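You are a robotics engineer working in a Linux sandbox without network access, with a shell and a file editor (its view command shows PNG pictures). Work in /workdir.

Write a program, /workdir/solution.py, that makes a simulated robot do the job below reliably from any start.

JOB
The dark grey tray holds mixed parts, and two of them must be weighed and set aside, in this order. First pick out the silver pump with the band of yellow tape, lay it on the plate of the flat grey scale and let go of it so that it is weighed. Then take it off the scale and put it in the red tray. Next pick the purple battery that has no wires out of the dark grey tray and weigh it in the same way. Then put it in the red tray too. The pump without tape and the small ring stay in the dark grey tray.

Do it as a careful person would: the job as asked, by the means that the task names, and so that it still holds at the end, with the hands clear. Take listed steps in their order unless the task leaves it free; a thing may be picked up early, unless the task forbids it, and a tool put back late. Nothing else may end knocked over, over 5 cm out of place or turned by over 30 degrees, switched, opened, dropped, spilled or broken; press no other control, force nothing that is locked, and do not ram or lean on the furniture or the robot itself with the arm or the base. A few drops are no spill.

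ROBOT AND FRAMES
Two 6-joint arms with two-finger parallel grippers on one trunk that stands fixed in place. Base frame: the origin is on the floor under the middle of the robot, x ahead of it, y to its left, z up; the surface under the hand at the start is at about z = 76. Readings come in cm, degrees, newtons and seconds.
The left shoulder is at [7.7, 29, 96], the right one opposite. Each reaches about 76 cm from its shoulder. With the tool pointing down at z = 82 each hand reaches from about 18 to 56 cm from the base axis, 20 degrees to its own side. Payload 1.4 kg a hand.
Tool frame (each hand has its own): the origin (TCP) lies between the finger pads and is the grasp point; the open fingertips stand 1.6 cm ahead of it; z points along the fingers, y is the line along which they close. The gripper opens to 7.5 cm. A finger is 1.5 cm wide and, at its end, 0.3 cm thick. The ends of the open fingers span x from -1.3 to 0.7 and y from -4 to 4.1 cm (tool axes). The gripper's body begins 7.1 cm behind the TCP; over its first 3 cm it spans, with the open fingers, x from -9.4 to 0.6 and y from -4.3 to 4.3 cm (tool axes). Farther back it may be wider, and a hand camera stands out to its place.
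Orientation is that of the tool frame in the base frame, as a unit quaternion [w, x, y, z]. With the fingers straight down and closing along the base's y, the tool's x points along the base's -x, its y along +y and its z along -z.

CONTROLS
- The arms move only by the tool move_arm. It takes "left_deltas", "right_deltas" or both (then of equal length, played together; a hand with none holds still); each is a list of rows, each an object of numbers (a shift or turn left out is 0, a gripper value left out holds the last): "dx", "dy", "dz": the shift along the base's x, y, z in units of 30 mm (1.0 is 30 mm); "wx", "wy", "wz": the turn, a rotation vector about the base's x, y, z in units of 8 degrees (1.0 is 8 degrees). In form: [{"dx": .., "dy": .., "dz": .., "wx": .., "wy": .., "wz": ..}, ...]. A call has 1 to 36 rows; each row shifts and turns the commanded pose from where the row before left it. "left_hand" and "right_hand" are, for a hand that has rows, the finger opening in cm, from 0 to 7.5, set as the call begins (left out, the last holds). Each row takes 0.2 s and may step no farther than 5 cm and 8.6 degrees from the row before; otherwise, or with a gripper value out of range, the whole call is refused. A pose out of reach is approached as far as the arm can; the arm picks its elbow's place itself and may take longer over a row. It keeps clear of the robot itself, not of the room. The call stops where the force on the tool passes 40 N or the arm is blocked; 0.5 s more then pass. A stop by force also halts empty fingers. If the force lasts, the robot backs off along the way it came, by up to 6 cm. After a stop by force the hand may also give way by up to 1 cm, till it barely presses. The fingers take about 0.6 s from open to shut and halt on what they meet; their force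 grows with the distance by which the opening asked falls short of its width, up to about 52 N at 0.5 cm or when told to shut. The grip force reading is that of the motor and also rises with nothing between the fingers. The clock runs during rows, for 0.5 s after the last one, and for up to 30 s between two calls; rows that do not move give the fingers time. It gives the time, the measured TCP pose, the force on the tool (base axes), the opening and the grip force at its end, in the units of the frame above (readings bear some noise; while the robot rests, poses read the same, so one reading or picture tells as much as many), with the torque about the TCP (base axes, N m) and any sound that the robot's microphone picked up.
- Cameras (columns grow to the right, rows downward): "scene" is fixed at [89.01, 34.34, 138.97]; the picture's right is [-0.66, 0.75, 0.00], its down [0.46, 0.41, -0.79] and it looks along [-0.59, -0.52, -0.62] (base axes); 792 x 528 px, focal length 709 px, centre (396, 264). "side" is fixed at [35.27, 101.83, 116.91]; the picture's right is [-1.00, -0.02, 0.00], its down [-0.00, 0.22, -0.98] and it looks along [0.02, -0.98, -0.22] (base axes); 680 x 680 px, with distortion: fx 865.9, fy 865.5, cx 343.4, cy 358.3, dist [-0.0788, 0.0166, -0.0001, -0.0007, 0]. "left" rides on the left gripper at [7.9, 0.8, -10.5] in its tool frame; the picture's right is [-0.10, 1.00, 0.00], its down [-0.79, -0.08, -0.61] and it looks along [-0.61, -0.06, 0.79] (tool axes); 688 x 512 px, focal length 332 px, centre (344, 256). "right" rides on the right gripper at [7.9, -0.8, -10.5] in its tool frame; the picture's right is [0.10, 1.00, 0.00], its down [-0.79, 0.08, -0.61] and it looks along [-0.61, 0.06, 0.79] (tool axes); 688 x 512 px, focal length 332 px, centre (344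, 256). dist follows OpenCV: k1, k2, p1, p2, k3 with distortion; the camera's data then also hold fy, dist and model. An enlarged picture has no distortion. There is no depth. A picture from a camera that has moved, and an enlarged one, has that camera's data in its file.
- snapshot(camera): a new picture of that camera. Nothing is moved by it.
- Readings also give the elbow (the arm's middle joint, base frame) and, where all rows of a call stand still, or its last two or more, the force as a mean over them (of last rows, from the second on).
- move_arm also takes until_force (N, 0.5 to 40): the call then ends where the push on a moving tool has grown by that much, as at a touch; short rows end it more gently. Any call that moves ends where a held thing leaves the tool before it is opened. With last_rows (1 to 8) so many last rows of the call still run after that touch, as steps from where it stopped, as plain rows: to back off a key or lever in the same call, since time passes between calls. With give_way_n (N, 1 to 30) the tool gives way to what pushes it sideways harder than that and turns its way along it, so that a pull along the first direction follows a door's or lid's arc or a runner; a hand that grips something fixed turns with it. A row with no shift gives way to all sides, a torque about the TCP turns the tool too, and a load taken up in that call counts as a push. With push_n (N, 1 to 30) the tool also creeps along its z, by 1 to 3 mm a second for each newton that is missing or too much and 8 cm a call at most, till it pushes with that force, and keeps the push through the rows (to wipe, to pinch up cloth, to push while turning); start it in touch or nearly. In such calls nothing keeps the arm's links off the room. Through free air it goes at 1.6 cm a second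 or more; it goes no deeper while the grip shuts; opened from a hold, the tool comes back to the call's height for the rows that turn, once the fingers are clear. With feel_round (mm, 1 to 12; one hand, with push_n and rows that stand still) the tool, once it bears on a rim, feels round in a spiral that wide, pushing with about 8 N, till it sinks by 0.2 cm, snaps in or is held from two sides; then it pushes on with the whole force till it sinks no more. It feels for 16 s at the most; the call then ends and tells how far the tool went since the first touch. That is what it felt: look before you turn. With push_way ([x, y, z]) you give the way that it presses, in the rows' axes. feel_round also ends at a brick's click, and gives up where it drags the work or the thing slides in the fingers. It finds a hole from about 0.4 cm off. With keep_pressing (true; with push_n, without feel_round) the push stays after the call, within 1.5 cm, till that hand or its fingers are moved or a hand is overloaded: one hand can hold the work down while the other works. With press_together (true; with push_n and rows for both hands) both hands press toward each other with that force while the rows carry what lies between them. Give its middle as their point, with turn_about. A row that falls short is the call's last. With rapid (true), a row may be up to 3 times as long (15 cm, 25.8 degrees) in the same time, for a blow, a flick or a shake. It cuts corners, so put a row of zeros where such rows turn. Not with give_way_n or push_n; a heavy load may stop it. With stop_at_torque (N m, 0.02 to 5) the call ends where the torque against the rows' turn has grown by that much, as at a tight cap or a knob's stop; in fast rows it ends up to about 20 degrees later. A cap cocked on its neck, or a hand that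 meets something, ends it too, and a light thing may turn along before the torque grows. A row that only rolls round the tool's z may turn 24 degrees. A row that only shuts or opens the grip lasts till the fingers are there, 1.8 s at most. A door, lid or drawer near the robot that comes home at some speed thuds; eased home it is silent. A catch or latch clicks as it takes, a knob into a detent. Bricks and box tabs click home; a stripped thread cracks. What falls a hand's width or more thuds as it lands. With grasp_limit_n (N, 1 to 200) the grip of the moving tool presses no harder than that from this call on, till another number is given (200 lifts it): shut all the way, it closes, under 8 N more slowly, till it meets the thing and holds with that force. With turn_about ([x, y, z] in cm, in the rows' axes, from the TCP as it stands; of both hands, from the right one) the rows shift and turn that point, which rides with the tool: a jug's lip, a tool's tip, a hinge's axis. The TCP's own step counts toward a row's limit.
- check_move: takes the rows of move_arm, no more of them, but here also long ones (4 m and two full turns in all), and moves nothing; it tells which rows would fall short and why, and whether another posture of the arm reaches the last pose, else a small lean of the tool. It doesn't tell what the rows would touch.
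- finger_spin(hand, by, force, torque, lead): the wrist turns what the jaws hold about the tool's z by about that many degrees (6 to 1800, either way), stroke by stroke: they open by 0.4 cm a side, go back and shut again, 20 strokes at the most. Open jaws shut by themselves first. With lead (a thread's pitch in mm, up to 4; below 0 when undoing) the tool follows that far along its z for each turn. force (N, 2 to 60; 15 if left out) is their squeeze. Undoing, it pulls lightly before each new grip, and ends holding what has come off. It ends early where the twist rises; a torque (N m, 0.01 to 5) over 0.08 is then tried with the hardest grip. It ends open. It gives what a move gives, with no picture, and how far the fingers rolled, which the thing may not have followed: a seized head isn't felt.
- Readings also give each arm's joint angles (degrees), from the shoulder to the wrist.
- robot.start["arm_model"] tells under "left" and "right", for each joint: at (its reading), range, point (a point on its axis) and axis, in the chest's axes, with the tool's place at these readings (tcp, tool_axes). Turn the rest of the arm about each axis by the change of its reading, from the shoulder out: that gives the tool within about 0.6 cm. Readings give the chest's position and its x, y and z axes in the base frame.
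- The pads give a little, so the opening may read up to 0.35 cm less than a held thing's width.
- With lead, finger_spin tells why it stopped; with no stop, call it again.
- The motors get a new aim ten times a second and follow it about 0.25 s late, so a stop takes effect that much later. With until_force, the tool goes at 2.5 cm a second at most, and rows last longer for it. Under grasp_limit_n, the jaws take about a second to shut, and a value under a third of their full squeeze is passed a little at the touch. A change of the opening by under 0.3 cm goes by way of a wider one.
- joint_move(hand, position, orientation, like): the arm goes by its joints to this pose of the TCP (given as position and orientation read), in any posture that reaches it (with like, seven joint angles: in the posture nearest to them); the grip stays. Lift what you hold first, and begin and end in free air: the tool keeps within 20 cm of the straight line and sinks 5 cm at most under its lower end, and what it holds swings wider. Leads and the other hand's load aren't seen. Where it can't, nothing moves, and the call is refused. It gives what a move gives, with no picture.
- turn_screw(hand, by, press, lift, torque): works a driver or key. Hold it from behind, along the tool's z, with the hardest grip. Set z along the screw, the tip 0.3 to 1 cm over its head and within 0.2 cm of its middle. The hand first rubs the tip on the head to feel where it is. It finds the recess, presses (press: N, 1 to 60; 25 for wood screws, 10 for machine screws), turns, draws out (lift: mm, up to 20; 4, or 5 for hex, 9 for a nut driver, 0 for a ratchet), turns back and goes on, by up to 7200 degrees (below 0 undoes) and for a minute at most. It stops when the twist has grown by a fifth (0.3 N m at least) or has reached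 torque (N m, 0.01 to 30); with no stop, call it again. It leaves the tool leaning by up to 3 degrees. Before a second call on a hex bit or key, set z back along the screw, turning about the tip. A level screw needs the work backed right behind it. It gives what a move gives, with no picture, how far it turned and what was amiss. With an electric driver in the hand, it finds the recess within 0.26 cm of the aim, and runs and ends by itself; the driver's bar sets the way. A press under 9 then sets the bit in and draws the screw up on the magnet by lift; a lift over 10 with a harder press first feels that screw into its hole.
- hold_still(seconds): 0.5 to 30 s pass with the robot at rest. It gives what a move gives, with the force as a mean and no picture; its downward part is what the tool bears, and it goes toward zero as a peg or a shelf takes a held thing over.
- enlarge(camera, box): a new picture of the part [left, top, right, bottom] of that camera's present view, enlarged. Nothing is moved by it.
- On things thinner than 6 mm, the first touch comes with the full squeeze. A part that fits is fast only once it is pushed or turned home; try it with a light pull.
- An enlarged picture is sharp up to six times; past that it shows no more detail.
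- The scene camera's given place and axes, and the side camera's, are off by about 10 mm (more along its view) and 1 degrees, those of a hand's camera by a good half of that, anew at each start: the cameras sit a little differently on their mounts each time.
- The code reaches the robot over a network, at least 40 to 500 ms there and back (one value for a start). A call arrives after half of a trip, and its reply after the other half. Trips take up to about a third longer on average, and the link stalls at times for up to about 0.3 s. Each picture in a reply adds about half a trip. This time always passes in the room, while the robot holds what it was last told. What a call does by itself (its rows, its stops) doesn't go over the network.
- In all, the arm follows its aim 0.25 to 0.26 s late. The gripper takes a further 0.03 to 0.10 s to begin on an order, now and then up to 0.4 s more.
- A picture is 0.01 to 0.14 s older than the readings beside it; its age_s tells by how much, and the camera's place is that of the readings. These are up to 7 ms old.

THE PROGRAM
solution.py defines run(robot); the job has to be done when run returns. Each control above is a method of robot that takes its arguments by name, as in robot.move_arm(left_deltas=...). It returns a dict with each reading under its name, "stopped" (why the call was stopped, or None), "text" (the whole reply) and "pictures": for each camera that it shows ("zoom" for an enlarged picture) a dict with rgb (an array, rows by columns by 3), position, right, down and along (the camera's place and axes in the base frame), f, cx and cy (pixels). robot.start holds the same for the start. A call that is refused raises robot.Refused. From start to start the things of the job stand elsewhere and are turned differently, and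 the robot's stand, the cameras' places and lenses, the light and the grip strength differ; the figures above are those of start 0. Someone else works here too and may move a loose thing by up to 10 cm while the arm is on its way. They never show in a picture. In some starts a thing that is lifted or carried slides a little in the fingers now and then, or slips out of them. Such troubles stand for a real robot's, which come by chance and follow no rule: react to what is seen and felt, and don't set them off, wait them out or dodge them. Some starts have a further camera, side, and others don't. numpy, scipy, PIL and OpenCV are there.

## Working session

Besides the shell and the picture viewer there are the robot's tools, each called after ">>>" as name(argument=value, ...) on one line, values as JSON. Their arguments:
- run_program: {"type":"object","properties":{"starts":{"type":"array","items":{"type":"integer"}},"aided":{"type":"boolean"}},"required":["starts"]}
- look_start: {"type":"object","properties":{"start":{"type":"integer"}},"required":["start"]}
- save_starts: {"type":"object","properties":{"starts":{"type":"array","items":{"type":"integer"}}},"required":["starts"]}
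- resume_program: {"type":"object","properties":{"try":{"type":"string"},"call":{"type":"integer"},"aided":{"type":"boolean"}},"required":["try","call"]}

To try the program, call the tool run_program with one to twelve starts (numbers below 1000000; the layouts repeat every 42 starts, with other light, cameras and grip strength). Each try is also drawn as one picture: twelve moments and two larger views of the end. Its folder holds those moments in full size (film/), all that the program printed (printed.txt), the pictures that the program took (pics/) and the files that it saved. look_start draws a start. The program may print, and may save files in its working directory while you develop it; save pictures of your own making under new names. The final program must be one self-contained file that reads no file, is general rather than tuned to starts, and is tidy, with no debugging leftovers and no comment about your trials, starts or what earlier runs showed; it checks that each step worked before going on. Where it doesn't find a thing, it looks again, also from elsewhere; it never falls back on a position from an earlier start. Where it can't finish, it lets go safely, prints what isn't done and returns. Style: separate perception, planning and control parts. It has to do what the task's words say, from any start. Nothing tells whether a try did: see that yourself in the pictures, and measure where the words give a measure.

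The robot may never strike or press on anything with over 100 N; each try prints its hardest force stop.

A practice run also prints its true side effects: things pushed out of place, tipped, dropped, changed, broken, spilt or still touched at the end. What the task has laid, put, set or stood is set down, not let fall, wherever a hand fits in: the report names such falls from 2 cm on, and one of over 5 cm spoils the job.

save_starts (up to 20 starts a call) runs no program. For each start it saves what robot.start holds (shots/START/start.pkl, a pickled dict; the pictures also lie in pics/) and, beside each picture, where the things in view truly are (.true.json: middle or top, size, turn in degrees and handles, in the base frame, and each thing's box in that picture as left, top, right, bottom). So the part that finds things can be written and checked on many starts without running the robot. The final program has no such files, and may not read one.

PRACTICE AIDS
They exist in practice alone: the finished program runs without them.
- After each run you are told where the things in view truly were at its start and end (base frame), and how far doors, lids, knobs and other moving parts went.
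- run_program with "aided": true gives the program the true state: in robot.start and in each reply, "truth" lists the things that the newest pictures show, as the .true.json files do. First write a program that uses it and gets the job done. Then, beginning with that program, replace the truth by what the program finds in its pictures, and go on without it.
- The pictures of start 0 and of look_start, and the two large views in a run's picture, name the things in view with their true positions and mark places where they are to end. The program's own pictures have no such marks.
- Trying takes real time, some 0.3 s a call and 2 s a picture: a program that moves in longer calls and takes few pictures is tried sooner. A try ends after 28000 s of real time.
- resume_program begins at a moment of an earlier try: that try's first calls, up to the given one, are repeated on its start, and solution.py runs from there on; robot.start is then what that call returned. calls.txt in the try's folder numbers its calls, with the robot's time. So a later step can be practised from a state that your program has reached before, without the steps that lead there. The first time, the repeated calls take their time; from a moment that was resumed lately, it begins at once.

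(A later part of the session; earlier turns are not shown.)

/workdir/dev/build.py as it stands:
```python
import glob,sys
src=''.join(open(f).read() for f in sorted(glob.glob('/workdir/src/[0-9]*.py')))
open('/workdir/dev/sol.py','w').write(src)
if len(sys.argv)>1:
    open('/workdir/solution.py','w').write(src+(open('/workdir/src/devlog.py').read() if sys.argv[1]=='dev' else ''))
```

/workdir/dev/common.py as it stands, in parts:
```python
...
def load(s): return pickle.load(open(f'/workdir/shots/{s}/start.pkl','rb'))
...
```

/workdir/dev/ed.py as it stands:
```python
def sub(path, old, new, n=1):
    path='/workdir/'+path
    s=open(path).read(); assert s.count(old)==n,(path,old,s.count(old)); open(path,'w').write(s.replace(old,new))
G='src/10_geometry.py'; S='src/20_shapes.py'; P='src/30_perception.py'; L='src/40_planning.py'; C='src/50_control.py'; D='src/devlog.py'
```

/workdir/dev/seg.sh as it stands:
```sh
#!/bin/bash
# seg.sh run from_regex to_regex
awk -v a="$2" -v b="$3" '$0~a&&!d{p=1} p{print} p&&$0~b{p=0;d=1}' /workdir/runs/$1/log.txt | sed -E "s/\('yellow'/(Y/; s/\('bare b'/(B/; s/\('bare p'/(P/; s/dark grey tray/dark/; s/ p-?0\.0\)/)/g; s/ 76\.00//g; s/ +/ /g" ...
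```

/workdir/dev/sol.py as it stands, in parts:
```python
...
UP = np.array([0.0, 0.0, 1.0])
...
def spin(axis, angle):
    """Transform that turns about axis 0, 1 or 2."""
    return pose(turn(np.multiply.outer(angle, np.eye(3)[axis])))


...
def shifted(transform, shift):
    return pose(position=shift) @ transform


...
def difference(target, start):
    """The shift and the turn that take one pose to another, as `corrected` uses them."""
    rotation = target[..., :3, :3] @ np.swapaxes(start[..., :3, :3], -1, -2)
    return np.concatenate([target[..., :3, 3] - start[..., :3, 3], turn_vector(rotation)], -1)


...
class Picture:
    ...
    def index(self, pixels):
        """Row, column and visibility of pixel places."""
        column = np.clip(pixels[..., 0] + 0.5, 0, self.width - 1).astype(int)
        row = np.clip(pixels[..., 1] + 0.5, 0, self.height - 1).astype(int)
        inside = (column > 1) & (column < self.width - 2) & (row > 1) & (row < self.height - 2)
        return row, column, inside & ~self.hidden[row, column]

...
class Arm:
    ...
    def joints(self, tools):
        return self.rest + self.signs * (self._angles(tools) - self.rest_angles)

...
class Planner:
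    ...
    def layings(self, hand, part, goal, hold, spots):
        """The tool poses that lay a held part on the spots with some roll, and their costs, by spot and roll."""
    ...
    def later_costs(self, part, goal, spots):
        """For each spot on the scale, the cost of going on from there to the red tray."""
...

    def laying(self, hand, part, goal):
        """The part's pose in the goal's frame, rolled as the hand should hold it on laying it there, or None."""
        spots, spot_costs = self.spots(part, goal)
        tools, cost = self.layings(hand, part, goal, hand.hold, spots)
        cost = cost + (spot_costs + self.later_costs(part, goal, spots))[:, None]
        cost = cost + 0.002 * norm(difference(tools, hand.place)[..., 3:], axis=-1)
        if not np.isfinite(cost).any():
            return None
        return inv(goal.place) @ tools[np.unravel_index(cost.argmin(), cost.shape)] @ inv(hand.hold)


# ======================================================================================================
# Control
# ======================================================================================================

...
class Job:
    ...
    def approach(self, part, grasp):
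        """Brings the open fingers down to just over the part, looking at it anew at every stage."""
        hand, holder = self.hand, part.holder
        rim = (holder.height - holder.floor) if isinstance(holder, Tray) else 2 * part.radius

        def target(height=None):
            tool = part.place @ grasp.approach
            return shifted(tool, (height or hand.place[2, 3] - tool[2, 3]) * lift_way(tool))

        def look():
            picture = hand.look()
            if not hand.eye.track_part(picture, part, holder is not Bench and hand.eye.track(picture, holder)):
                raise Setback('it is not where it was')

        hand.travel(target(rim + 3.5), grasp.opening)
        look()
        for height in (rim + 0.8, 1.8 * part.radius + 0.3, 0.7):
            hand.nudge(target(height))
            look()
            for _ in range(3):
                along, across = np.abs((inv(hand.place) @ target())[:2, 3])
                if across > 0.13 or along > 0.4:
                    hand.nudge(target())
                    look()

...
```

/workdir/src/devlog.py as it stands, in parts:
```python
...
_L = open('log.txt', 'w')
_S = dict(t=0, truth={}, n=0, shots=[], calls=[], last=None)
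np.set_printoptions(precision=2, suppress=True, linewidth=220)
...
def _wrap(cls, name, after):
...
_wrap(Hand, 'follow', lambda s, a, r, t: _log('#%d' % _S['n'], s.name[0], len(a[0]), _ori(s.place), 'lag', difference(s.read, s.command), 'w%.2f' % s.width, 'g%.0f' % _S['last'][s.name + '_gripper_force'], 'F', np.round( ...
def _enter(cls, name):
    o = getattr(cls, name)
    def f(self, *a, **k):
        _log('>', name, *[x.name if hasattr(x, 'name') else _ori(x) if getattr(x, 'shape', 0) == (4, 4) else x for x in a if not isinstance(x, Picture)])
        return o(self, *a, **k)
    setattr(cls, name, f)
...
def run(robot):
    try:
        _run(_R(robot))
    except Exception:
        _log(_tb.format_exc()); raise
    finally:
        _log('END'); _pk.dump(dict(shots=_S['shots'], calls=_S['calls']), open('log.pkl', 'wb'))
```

>>> run_program(starts=[1,5,7,16], aided=true)

```text
start 1: the program ran to its end; ended at 358 s after 223 calls; force stops 0; side effects: none; picture: runs/014_start1/film.png
truly, at the start (base frame, cm): yellow-taped pump middle [45.0, 4.5, 77.5], turned -4.0 degrees; bench scale pan top [54.8, -10.0, 77.8], turned -90.0 degrees; reject tray middle [50.3, -40.9, 78.0], turned 50.0 degrees; bare battery cell middle [50.4, 6.9, 77.0], turned -89.0 degrees; bench scale tare button middle [44.4, -15.5, 77.9], slid to -0.0 (shut 0.0, open 0.2); tester vent valve middle [57.6, 41.3, 80.9], turned to 0.0 degrees (shut 0.0, open 90.0); tester run button middle [57.6, 46.7, 80.2], slid to -0.0 (shut 0.0, open 0.3); bench scale middle [53.0, -10.0, 76.9], turned -90.0 degrees; pump tray middle [45.0, 7.0, 78.0], turned -90.0 degrees; bare pump middle [44.4, 9.6, 77.5], turned 0.0 degrees; charger power switch middle [57.6, 20.0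, 80.5], turned to 0.0 degrees (shut 0.0, open 90.0); charger contact slide middle [64.0, 28.6, 81.4], slid to 1.6 (shut 0.0, open 1.6); spare bottle collar middle [50.6, 11.1, 77.1], turned -90.0 degrees
truly, at the end (base frame, cm): yellow-taped pump middle [49.6, -42.0, 77.5], turned -41.0 degrees; bench scale pan top [54.8, -10.0, 77.8], turned -90.0 degrees; reject tray middle [50.3, -40.9, 78.0], turned 50.0 degrees; bare battery cell middle [53.6, -40.6, 77.0], turned 140.0 degrees; tester vent valve middle [57.6, 41.3, 80.9], turned to 0.0 degrees (shut 0.0, open 90.0); tester run button middle [57.6, 46.7, 80.2], slid to -0.0 (shut 0.0, open 0.3); bench scale tare button middle [44.4, -15.5, 77.9], slid to -0.0 (shut 0.0, open 0.2); bare pump middle [44.4, 9.6, 77.5], turned 0.0 degrees; charger power switch middle [57.6, 20.0, 80.5], turned to 0.0 degrees (shut 0.0, open 90.0); charger contact slide middle [64.0, 28.6, 81.4], slid to 1.6 (shut 0.0, open 1.6); spare bottle collar middle [50.6, 11.1, 77.1], turned -90.0 degrees; pump tray middle [45.0, 7.0, 78.0], turned -90.0 degrees
truly, parts that move: bench scale tare button slides from 0 (shut) to 2 (open) mm: -0 at the start, -0 to -0 on the way, -0 at the end; tester vent valve turns from 0 (shut) to 90 (open) degrees: 0 at the start, 0 to 0 on the way, 0 at the end; tester run button slides from 0 (shut) to 3 (open) mm: -0 at the start, -0 to -0 on the way, -0 at the end; charger power switch turns from 0 (shut) to 90 (open) degrees: 0 at the start, 0 to 0 on the way, 0 at the end; charger contact slide slides from 0 (shut) to 16 (open) mm: 16 at the start, 16 to 16 on the way, 16 at the end; counter zero button slides from 0 (shut) to 3 (open) mm: -0 at the start, -0 to -0 on the way, -0 at the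 end; red stop button slides from 0 (shut) to 3 (open) mm: -0 at the start, -0 to -0 on the way, -0 at the end; green start button slides from 0 (shut) to 3 (open) mm: -0 at the start, -0 to -0 on the way, -0 at the end

start 5: the program ran to its end; ended at 388 s after 217 calls; force stops 0; side effects: none; picture: runs/014_start5/film.png
truly, at the start (base frame, cm): yellow-taped pump middle [50.0, 9.5, 77.5], turned -4.0 degrees; bench scale pan top [59.8, -5.0, 77.8], turned -90.0 degrees; reject tray middle [56.8, -29.0, 78.0], turned 61.0 degrees; bare battery cell middle [55.4, 11.9, 77.0], turned -89.0 degrees; bench scale tare button middle [49.4, -10.5, 77.9], slid to -0.0 (shut 0.0, open 0.2); bench scale middle [58.0, -5.0, 76.9], turned -90.0 degrees; tester vent valve middle [62.6, 46.3, 80.9], turned to 0.0 degrees (shut 0.0, open 90.0); tester run button middle [62.6, 51.7, 80.2], slid to -0.0 (shut 0.0, open 0.3); pump tray middle [50.0, 12.0, 78.0], turned -90.0 degrees; bare pump middle [49.4, 14.6, 77.5], turned 0.0 degrees
truly, at the end (base frame, cm): yellow-taped pump middle [56.7, -30.4, 77.5], turned -30.0 degrees; bench scale pan top [59.8, -5.0, 77.8], turned -90.0 degrees; reject tray middle [56.8, -29.0, 78.0], turned 61.0 degrees; bare battery cell middle [59.7, -28.3, 77.0], turned -30.0 degrees; bare pump middle [49.4, 14.6, 77.5], turned 0.0 degrees; tester vent valve middle [62.6, 46.3, 80.9], turned to 0.0 degrees (shut 0.0, open 90.0); pump tray middle [50.0, 12.0, 78.0], turned -90.0 degrees; bench scale tare button middle [49.4, -10.5, 77.9], slid to -0.0 (shut 0.0, open 0.2); charger power switch middle [62.6, 25.0, 80.5], turned to 0.0 degrees (shut 0.0, open 90.0); spare bottle collar middle [55.6, 16.1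, 77.1], turned -90.0 degrees
truly, parts that move: bench scale tare button slides from 0 (shut) to 2 (open) mm: -0 at the start, -0 to -0 on the way, -0 at the end; tester vent valve turns from 0 (shut) to 90 (open) degrees: 0 at the start, 0 to 0 on the way, 0 at the end; tester run button slides from 0 (shut) to 3 (open) mm: -0 at the start, -0 to -0 on the way, -0 at the end; charger power switch turns from 0 (shut) to 90 (open) degrees: 0 at the start, 0 to 0 on the way, 0 at the end; red stop button slides from 0 (shut) to 3 (open) mm: -0 at the start, -0 to -0 on the way, -0 at the end; counter zero button slides from 0 (shut) to 3 (open) mm: -0 at the start, -0 to -0 on the way, -0 at the end; green start button slides from 0 (shut) to 3 (open) mm: -0 at the start, -0 to -0 on the way, -0 at the end; charger contact slide slides from 0 (shut) to 16 (open) mm: 16 at the start, 16 to 16 on the way, 16 at the end

start 7: the program ran to its end; ended at 345 s after 239 calls; force stops 0; side effects: none; picture: runs/014_start7/film.png
truly, at the start (base frame, cm): yellow-taped pump middle [28.6, 35.0, 77.5], turned 41.0 degrees; bench scale pan top [45.8, 31.7, 77.8], turned -45.0 degrees; reject tray middle [41.6, 2.2, 78.0], turned -178.0 degrees; bare battery cell middle [30.8, 40.5, 77.0], turned -44.0 degrees; bare pump middle [24.6, 38.2, 77.5], turned 45.0 degrees; pump tray middle [26.9, 36.8, 78.0], turned -45.0 degrees; spare bottle collar middle [27.9, 43.6, 77.1], turned -45.0 degrees; bench scale tare button middle [42.4, 20.4, 77.9], slid to -0.0 (shut 0.0, open 0.2); bench scale middle [44.5, 30.4, 76.9], turned -45.0 degrees; charger power switch middle [26.6, 54.9, 80.5], turned to 0.0 degrees (shut 0.0, open 90.0); black cell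 lead middle [48.5, 49.4, 76.3]; laid-out set's battery cell middle [51.9, 46.9, 76.7], turned 135.0 degrees; red cell lead middle [46.9, 52.9, 76.4]; charger contact slide middle [25.0, 65.5, 81.4], slid to 1.6 (shut 0.0, open 1.6); black motor lead middle [47.4, 55.7, 76.9]; laid-out set's pump middle [53.7, 50.9, 77.2], turned -45.0 degrees
truly, at the end (base frame, cm): yellow-taped pump middle [40.4, 2.0, 77.5], turned -88.0 degrees; bench scale pan top [45.8, 31.7, 77.8], turned -45.0 degrees; reject tray middle [41.6, 2.2, 78.0], turned -178.0 degrees; bare battery cell middle [44.1, 4.7, 77.0], turned -87.0 degrees; spare bottle collar middle [27.9, 43.6, 77.1], turned -45.0 degrees; bare pump middle [24.6, 38.2, 77.5], turned 45.0 degrees; pump tray middle [26.9, 36.8, 78.0], turned -45.0 degrees; charger power switch middle [26.6, 54.9, 80.5], turned to 0.0 degrees (shut 0.0, open 90.0); charger contact slide middle [25.0, 65.5, 81.4], slid to 1.6 (shut 0.0, open 1.6); bench scale middle [44.5, 30.4, 76.9], turned -45.0 degrees; red cell lead middle [46.9, 52.9, 76.4]; black cell lead middle [48.5, 49.4, 76.3]; laid-out set's switch panel middle [44.9, 59.0, 76.4], turned 45.0 degrees; bench scale tare button middle [42.4, 20.4, 77.9], slid to -0.0 (shut 0.0, open 0.2); laid-out set's battery cell middle [51.9, 46.9, 76.7], turned 135.0 degrees; laid-out set's pump middle [53.7, 50.9, 77.2], turned -45.0 degrees
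truly, parts that move: bench scale tare button slides from 0 (shut) to 2 (open) mm: -0 at the start, -0 to -0 on the way, -0 at the end; charger power switch turns from 0 (shut) to 90 (open) degrees: 0 at the start, 0 to 0 on the way, 0 at the end; charger contact slide slides from 0 (shut) to 16 (open) mm: 16 at the start, 16 to 16 on the way, 16 at the end

start 16: the program ran to its end; ended at 387 s after 261 calls; force stops 0; side effects: none; picture: runs/014_start16/film.png
truly, at the start (base frame, cm): yellow-taped pump middle [50.0, 14.5, 77.5], turned -4.0 degrees; bench scale pan top [59.8, 0.0, 77.8], turned -90.0 degrees; reject tray middle [60.9, -21.5, 78.0], turned 117.0 degrees; bare battery cell middle [55.4, 16.9, 77.0], turned -89.0 degrees; bench scale tare button middle [49.4, -5.5, 77.9], slid to -0.0 (shut 0.0, open 0.2); bench scale middle [58.0, 0.0, 76.9], turned -90.0 degrees; pump tray middle [50.0, 17.0, 78.0], turned -90.0 degrees; bare pump middle [49.4, 19.6, 77.5], turned 0.0 degrees; tester vent valve middle [62.6, 51.3, 80.9], turned to 0.0 degrees (shut 0.0, open 90.0); tester run button middle [62.6, 56.7, 80.2], slid to -0.0 (shut 0.0, open 0.3)
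truly, at the end (base frame, cm): yellow-taped pump middle [61.2, -20.5, 77.5], turned 25.0 degrees; bench scale pan top [59.8, 0.0, 77.8], turned -90.0 degrees; reject tray middle [60.9, -21.5, 78.0], turned 117.0 degrees; bare battery cell middle [60.2, -24.7, 77.0], turned 27.0 degrees; bare pump middle [49.4, 19.6, 77.5], turned 0.0 degrees; pump tray middle [50.0, 17.0, 78.0], turned -90.0 degrees; spare bottle collar middle [55.6, 21.1, 77.1], turned -90.0 degrees; tester vent valve middle [62.6, 51.3, 80.9], turned to 0.0 degrees (shut 0.0, open 90.0); charger power switch middle [62.6, 30.0, 80.5], turned to 0.0 degrees (shut 0.0, open 90.0); tester run button middle [62.6, 56.7, 80.2], slid to -0.0 (shut 0.0, open 0.3)
truly, parts that move: bench scale tare button slides from 0 (shut) to 2 (open) mm: -0 at the start, -0 to -0 on the way, -0 at the end; tester vent valve turns from 0 (shut) to 90 (open) degrees: 0 at the start, 0 to 0 on the way, 0 at the end; tester run button slides from 0 (shut) to 3 (open) mm: -0 at the start, -0 to -0 on the way, -0 at the end; charger power switch turns from 0 (shut) to 90 (open) degrees: 0 at the start, 0 to 0 on the way, 0 at the end; red stop button slides from 0 (shut) to 3 (open) mm: -0 at the start, -0 to -0 on the way, -0 at the end; counter zero button slides from 0 (shut) to 3 (open) mm: -0 at the start, -0 to -0 on the way, -0 at the end; green start button slides from 0 (shut) to 3 (open) mm: -0 at the start, -0 to -0 on the way, -0 at the end; charger contact slide slides from 0 (shut) to 16 (open) mm: 16 at the start, 16 to 16 on the way, 16 at the end
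Trying anew with the bare battery: the red tray is out of reach
```

```bash
cd /workdir/dev; cat > ns.py <<'EOF'
import re,sys,numpy as np
np.set_printoptions(precision=2,suppress=True,linewidth=200)
E=[]
for run in sys.argv[1:]:
    L=open('/workdir/runs/%s/log.txt'%run).read().split('\n'); last=None
    for i,l in enumerate(L):
        m=re.search(r'> nudge \[(\S+) (\S+) (\S+)',l)
        if m:
            for k in L[i+1:i+3]:
                n=re.search(r'#\d+ [lr] (\d+) \[(\S+) (\S+) (\S+)',k)
                if n: E.append([*(np.array(n.groups()[1:],float)-np.array(m.groups(),float)),float(m.group(3))-last[2]]); break
        n=re.search(r'#\d+ [lr] (\d+) \[(\S+) (\S+) (\S+)',l)
        if n: last=np.array(n.groups()[1:],float)
E=np.array(E)
for name,s in (('down>1.5',E[:,3]<-1.5),('down',(E[:,3]>=-1.5)&(E[:,3]<-0.3)),('level',abs(E[:,3])<=0.3),('up',(E[:,3]>0.3)&(E[:,3]<1.5)),('up>1.5',E[:,3]>=1.5)):
    print(name,s.sum(),'mean',E[s,:3].mean(0),'sd',E[s,:3].std(0),'max',abs(E[s,:3]).max(0))
EOF
python3 ns.py 014_start1 014_start5 014_start7 014_start16; ./seg.sh 014_start1 "PLAN grasp bare battery -> scale" "> lay bare battery" | cut -c1-170
```

```text
down>1.5 60 mean [-0.06  0.   -0.07] sd [0.14 0.08 0.24] max [0.4  0.2  0.98]
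down 50 mean [-0.06  0.02 -0.07] sd [0.13 0.09 0.2 ] max [0.4  0.23 0.49]
level 37 mean [-0.02 -0.01 -0.1 ] sd [0.14 0.07 0.17] max [0.45 0.21 0.66]
up 44 mean [-0.03 -0.01 -0.1 ] sd [0.12 0.09 0.21] max [0.27 0.35 0.46]
up>1.5 51 mean [ 0.05  0.02 -0.07] sd [0.14 0.09 0.21] max [0.43 0.24 0.5 ]
 191.3 PLAN grasp bare battery -> scale ('right', '[-0.68 0.45 1.39 yaw-0.0 roll-15.0 pitch25.0]', 'open 2.39', array([ 40.43, 60.5 , 60.95, 31.41, 79.73, -51.57])) 1.0s
 191.3 > park
 199.5 #115 l 14 [27.19 41.12 97.86 yaw0.1 roll0.0 pitch0.4] lag [ 0.19 0.12 -0.14 0.01 -0.42 0.11] w7.50 g0 F [ 2. -1. 0.]
 204.2 #116 r 19 [48.53 6.86 85.95 yaw90.7 roll-15.1 pitch25.0] lag [ 0.25 -0.18 0.35 0.04 -0.12 -0.42] w2.39 g0 F [-8. -6. -0.]
 204.2 track pic36 dark True 100/75/71 (45.25 6.55 y1.1) TRUE (45.00 7.00 y0.0) err [ 0. 0. 0.34 1.39 -1.89 0. ] 0.6s
 204.2 track_part pic36 True 87/96/100 (5.41 -0.14 1.02 y91.4 p0.1) TRUE (5.40 -0.10 1.00 y-89.0)
 204.2 > nudge [49.04 5.77 82.91 yaw92.5 roll-15.0 pitch25.1]
 207.5 #118 r 5 [49.21 5.97 83.42 yaw92.1 roll-15.2 pitch25.6] lag [ 0.19 0.32 1.04 0.81 -0.35 -0.42] w2.39 g0 F [0. 0. 3.]
 207.5 track pic37 dark True 91/75/78 (45.36 6.43 y0.9) TRUE (45.00 7.00 y0.0) err [ 0. 0. 0.37 1.42 -1.85 0. ] 0.6s
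 207.5 track_part pic37 True 87/97/100 (5.41 -0.15 1.02 y91.3 p0.1) TRUE (5.40 -0.10 1.00 y-89.0)
 207.5 > nudge [49.00 5.61 83.45 yaw92.1 roll-15.0 pitch25.1]
 210.2 #120 r 2 [48.92 5.50 82.79 yaw92.6 roll-14.9 pitch24.8] lag [-0.16 0.04 -0.93 -0.38 0.86 -0. ] w2.39 g0 F [ 5. 4. -2.]
 210.2 track pic38 dark True 89/75/79 (45.39 6.43 y0.9) TRUE (45.00 7.00 y0.0) err [ 0. 0. 0.3 1.36 -1.85 0. ] 0.6s
 210.2 track_part pic38 True 89/99/100 (5.42 -0.15 1.02 y91.4 p0.2) TRUE (5.40 -0.10 1.00 y-89.0)
 210.2 > nudge [49.23 5.62 82.72 yaw92.2 roll-15.0 pitch25.2]
 213.0 #122 r 2 [49.53 5.83 83.21 yaw92.2 roll-15.3 pitch25.9] lag [ 0.09 0.16 0.44 0.25 -0.11 0.24] w2.39 g0 F [-6. -3. 0.]
 213.0 track pic39 dark True 90/74/76 (45.37 6.46 y0.9) TRUE (45.00 7.00 y0.0) err [ 0. 0. 0.39 1.37 -1.85 0. ] 0.6s
 213.0 track_part pic39 True 89/97/100 (5.41 -0.15 1.02 y91.3 p0.3) TRUE (5.40 -0.10 1.00 y-89.0)
 213.0 > nudge [49.05 5.64 83.30 yaw92.1 roll-15.0 pitch25.3]
 215.8 #124 r 2 [49.20 5.75 83.09 yaw91.9 roll-15.2 pitch25.2] lag [ 0.2 -0.01 -0.66 -0.45 0.31 -0.03] w2.39 g0 F [ 5. 4. -1.]
 215.8 track pic40 dark True 88/74/78 (45.21 6.63 y1.1) TRUE (45.00 7.00 y0.0) err [ 0. 0. 0.34 1.37 -1.87 0. ] 0.7s
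 215.8 track_part pic40 True 91/98/100 (5.41 -0.14 1.02 y91.4 p0.3) TRUE (5.40 -0.10 1.00 y-89.0)
 215.8 > nudge [49.78 5.87 80.00 yaw92.4 roll-15.0 pitch25.3]
 219.2 #126 r 5 [49.64 5.93 80.22 yaw92.5 roll-15.0 pitch25.3] lag [ 0.18 0.37 0.87 0.45 -0.62 -0.22] w2.39 g0 F [-2. -0. 2.]
 219.2 track pic41 dark True 86/74/63 (45.36 6.47 y1.0) TRUE (45.00 7.00 y0.0) err [ 0. 0. 0.38 1.39 -1.94 0. ] 0.6s
 219.2 track_part pic41 True 92/93/81 (5.42 -0.17 1.02 y91.2 p0.4) TRUE (5.40 -0.10 1.00 y-89.0)
 219.2 > nudge [49.86 5.67 80.26 yaw92.1 roll-15.0 pitch25.4]
 221.9 #128 r 2 [49.86 5.63 80.11 yaw92.4 roll-15.0 pitch25.2] lag [ 0.11 0.27 0.6 0.15 -0.54 0.05] w2.39 g0 F [-5. -3. 1.]
 221.9 track pic42 dark True 85/72/59 (45.35 6.47 y1.0) TRUE (45.00 7.00 y0.0) err [ 0. 0. 0.4 1.45 -1.97 0. ] 0.8s
 221.9 track_part pic42 True 89/92/83 (5.41 -0.16 1.02 y90.9 p0.4) TRUE (5.40 -0.10 1.00 y-89.0)
 221.9 > nudge [50.16 5.69 79.10 yaw91.7 roll-15.0 pitch25.4]
 225.1 #130 r 3 [50.25 5.74 79.21 yaw91.8 roll-14.7 pitch25.4] lag [-0.08 0.08 0.43 -0.37 0.14 0.39] w2.39 g0 F [-3. -3. 2.]
 225.1 track pic43 dark True 88/70/52 (45.36 6.50 y1.0) TRUE (45.00 7.00 y0.0) err [ 0. 0. 0.4 1.4 -2.02 0. ] 0.5s
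 225.1 track_part pic43 True 96/91/73 (5.42 -0.18 1.02 y91.0 p0.5) TRUE (5.40 -0.10 1.00 y-89.0)
 225.1 > nudge [50.35 5.71 78.40 yaw91.8 roll-15.0 pitch25.5] 0.4
 228.1 #132 r 4 [50.54 5.94 78.47 yaw91.6 roll-15.5 pitch25.9] lag [ 0.2 0.41 0.95 0.41 -0.65 0.1 ] w2.39 g0 F [-1. -1. 1.]
 230.4 #133 r 5 [50.53 5.91 78.28 yaw91.6 roll-15.5 pitch26.1] lag [ 0.19 0.38 0.76 0.65 -0.58 0.22] w1.28 g32 F [ 0. -0. 2.]
 230.4 WATCH None (Y, [49.6, -42.0, 77.5], -41.0) (B, [50.5, 6.9, 77.0], -89.0) (P, [44.4, 9.6, 77.5], 0.0)
 230.4 PLAN escape [ 0.05 -1.6 -0. ]
 230.4 > nudge [50.53 5.91 78.78 yaw91.6 roll-15.5 pitch26.1] 0.4
 232.4 #135 r 3 [50.52 5.87 78.45 yaw91.5 roll-15.2 pitch25.9] lag [-0.4 -0.13 -1.32 -0.77 1.17 0.01] w1.28 g31 F [-0. 1. -3.]
 232.4 > nudge [50.53 5.91 78.78 yaw91.6 roll-15.5 pitch26.1] 0.4
 233.7 #136 r 2 [50.52 5.89 78.71 yaw91.5 roll-15.3 pitch26.1] lag [-0.34 -0.12 -1.21 -0.82 1.23 -0.26] w1.28 g31 F [ 3. 3. -2.]
 233.7 WATCH None (Y, [49.6, -42.0, 77.5], -41.0) (B, [50.5, 6.8, 77.3], -89.0) (P, [44.4, 9.6, 77.5], 0.0)
 233.7 > nudge [50.58 4.31 79.38 yaw91.6 roll-15.5 pitch26.1] 0.4
 236.3 #138 r 6 [50.65 4.32 79.74 yaw91.6 roll-15.5 pitch26.3] lag [-0.28 -0.1 -0.85 -0.78 1.15 -0.26] w1.28 g31 F [ 5. 5. -1.]
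 236.3 > nudge [50.58 4.31 79.38 yaw91.6 roll-15.5 pitch26.1] 0.4
 237.7 #139 r 2 [50.64 4.28 79.59 yaw91.6 roll-15.6 pitch26.2] lag [ 0.09 0.11 0.69 0.24 -0. -0.26] w1.28 g31 F [-2. -1. 2.]
 237.7 WATCH None (Y, [49.6, -42.0, 77.5], -41.0) (B, [50.6, 5.2, 78.3], -89.0) (P, [44.4, 9.6, 77.5], 0.0)
 237.7 > nudge [50.64 4.28 84.65 yaw91.6 roll-15.6 pitch26.2]
 240.4 #141 r 7 [50.89 4.52 84.25 yaw91.8 roll-15.7 pitch26.0] lag [-0.15 -0.02 -1.34 -0.91 1.23 -0.12] w1.28 g31 F [-3. -2. -4.]
 240.4 WATCH None (Y, [49.6, -42.0, 77.5], -41.0) (B, [51.0, 5.4, 82.9], -89.0) (P, [44.4, 9.6, 77.5], 0.0)
 240.4 held_part pic44 67/87/100 67/87/100 (0.09 0.01 -0.03 y-0.1 p-0.2)
 240.4 WATCH None (Y, [49.6, -42.0, 77.5], -41.0) (B, [51.0, 5.4, 82.9], -89.0) (P, [44.4, 9.6, 77.5], 0.0)
 240.4 > lay bare battery scale
```

```bash
cd /workdir/dev; grep -E "PLAN|SETBACK|held_part|TEXT" ../runs/014_start16/log.txt | sed -E "s/ +/ /g" | cut -c1-200 | tail -32
```

```text
 44.5 PLAN grasp taped pump -> scale ('left', '[-0.64 0.10 1.10 yaw0.0 roll-5.0 pitch30.0]', 'open 3.90', array([ 19.98, 34.57, 109.04, 6.38, 94.59, 17.83])) 0.5s
 70.8 PLAN escape [-1.6 0.08 0. ]
 78.6 held_part pic17 81/87/100 82/87/100 (-0.15 -0.01 0.31 y-0.8 p-1.8)
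 78.6 PLAN laying scale ('(0.60 -2.40 3.00 y15.0 p-0.0)', '[58.38 -2.41 79.75 yaw17.2 roll-16.0 pitch31.6]', array([ 32.51, 66.38, 48.17, 33.13, 104.32, 50.1 ])) 0.4s
 83.5 held_part pic18 83/86/100 86/86/100 (0.04 -0.02 -0.02 y-0.4 p-0.1)
 87.1 held_part pic20 80/86/100 80/86/100 (-0.11 0.03 0.05 y0.2 p-0.0)
 113.3 PLAN grasp taped pump -> red tray ('right', '[-0.75 -0.09 1.07 yaw-0.0 roll5.0 pitch35.0]', 'open 3.90', array([25.03, 58.76, 62.22, 23.75, 90.81, 9.82])) 0.1s
 140.1 PLAN escape [ 0. 0. -0.]
 148.6 held_part pic30 73/84/100 77/78/100 (-0.13 0.03 0.41 y0.7 p-1.3)
 148.6 PLAN laying red tray ('(-1.20 1.20 1.50 y0.0 p-0.0)', '[58.86 -21.10 78.15 yaw27.5 roll0.0 pitch36.3]', array([ 7.24, 48.95, 86.02, 10.49, 78.14, -16.6 ])) 0.0s
 152.7 held_part pic31 75/86/100 75/86/100 (-0.03 -0.00 0.01 y-0.0 p0.1)
 156.1 held_part pic33 69/86/100 70/88/100 (-0.09 0.00 0.03 y0.2 p0.2)
 159.3 held_part pic35 64/82/100 64/82/100 (-0.01 0.00 -0.01 y0.1 p-0.2)
 190.8 PLAN grasp bare battery -> scale ('left', '[0.14 0.31 1.33 yaw180.0 roll10.0 pitch25.0]', 'open 2.39', array([ 12.28, 50.13, 78.91, 34.74, 68.34, -74.42])) 0.8s
 214.6 PLAN escape [-0. 0. -0.]
 221.1 held_part pic45 73/81/100 79/80/100 (0.23 0.01 -0.07 y0.4 p1.4)
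 221.1 PLAN laying scale ('(-0.60 0.00 2.52 y-150.0 p0.0)', '[57.39 0.51 79.90 yaw30.4 roll-16.0 pitch26.5]', array([ 30.61, 62.97, 52.84, 37.53, 105.72, 61.08])) 0.4s
 228.8 held_part pic46 69/82/100 69/82/100 (-0.22 0.01 -0.18 y0.2 p-1.3)
 232.3 held_part pic48 67/87/100 67/87/100 (-0.04 0.00 -0.04 y0.1 p0.0)
 259.1 PLAN grasp bare battery -> red tray ('right', '[-1.67 0.00 1.16 yaw-0.0 roll0.0 pitch30.0]', 'open 2.94', array([30.28, 60.92, 56.9 , 32.17, 89.14, -1.5 ])) 0.1s
 283.9 PLAN escape [ 0. 0. -0.]
 290.3 held_part pic58 69/80/100 68/80/100 (0.11 -0.01 -0.16 y0.1 p-11.3)
 290.3 PLAN laying red tray None 0.0s
 309.7 SETBACK the red tray is out of reach
 311.6 PLAN grasp bare battery -> red tray ('right', '[-1.67 0.00 1.16 yaw-0.0 roll0.0 pitch30.0]', 'open 2.94', array([30.14, 61.07, 56.62, 32.31, 88.86, -1.98])) 0.1s
 330.5 PLAN escape [ 0. 0. -0.]
 337.5 held_part pic64 80/87/100 77/87/100 (0.27 -0.00 0.06 y-0.1 p0.5)
 337.5 PLAN laying red tray ('(-2.40 -2.40 1.02 y0.0 p0.0)', '[58.36 -25.37 78.13 yaw28.2 roll0.0 pitch29.5]', array([ 3.05, 51.25, 78.76, 22.84, 77.93, -22.19])) 0.0s
 342.2 held_part pic65 77/80/100 77/80/100 (-0.19 0.02 -0.08 y0.2 p-6.4)
 346.6 held_part pic67 77/83/100 77/83/100 (-0.01 -0.00 0.00 y-0.1 p-0.3)
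 349.8 held_part pic69 83/84/100 83/82/100 (-0.06 0.00 0.01 y-0.1 p0.6)
```

```bash
cd /workdir/dev; python3 - <<'EOF'
from ed import *
s=open('/workdir/'+L).read()
a=s.index('    def laying(self')
s=s[:a]+'''    def laying(self, hand, part, goal):
        """The part's pose in the goal's frame on laying it there, level if the arm allows it; or None."""
        spots, spot_costs = self.spots(part, goal)
        spot_costs = spot_costs + self.later_costs(part, goal, spots)
        for tilt in (0, 7, -7, 14, -14):
            tilted = shifted(spots @ spin(1, tilt), part.half * abs(np.sin(np.radians(tilt))) * UP)
            tools, cost = self.layings(hand, part, goal, hand.hold, tilted)
            cost = cost + spot_costs[:, None] + 0.002 * norm(difference(tools, hand.place)[..., 3:], axis=-1)
            if np.isfinite(cost).any():
                return inv(goal.place) @ tools[np.unravel_index(cost.argmin(), cost.shape)] @ inv(hand.hold)
        return None


'''
open('/workdir/'+L,'w').write(s)
sub(C,'for height in (rim + 0.8, 1.8 * part.radius + 0.3, 0.7):','for height, tolerance in ((rim + 0.8, 0.3), (1.8 * part.radius + 0.3, 0.16), (0.7, 0.12)):')
sub(C,'if across > 0.13 or along > 0.4:','if across > tolerance or along > 3 * tolerance:')
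sub(D,"shots=[], calls=[],","shots=[], calls=[], moves=[],")
sub(D,"def _enter(cls","_wrap(Hand, 'follow', lambda s, a, r, t: _S['moves'].append((s.name, _S['n'], s.arm.joints(np.array(a[0])), s.arm.joints(s.read), s.load and s.load.name)))\ndef _enter(cls")
sub(D,"calls=_S['calls']), open('log.pkl', 'wb'))","calls=_S['calls']), open('log.pkl', 'wb')); _pk.dump(_S['moves'], open('moves.pkl', 'wb'))")
EOF
python3 build.py dev
```

```text
(no output)
```

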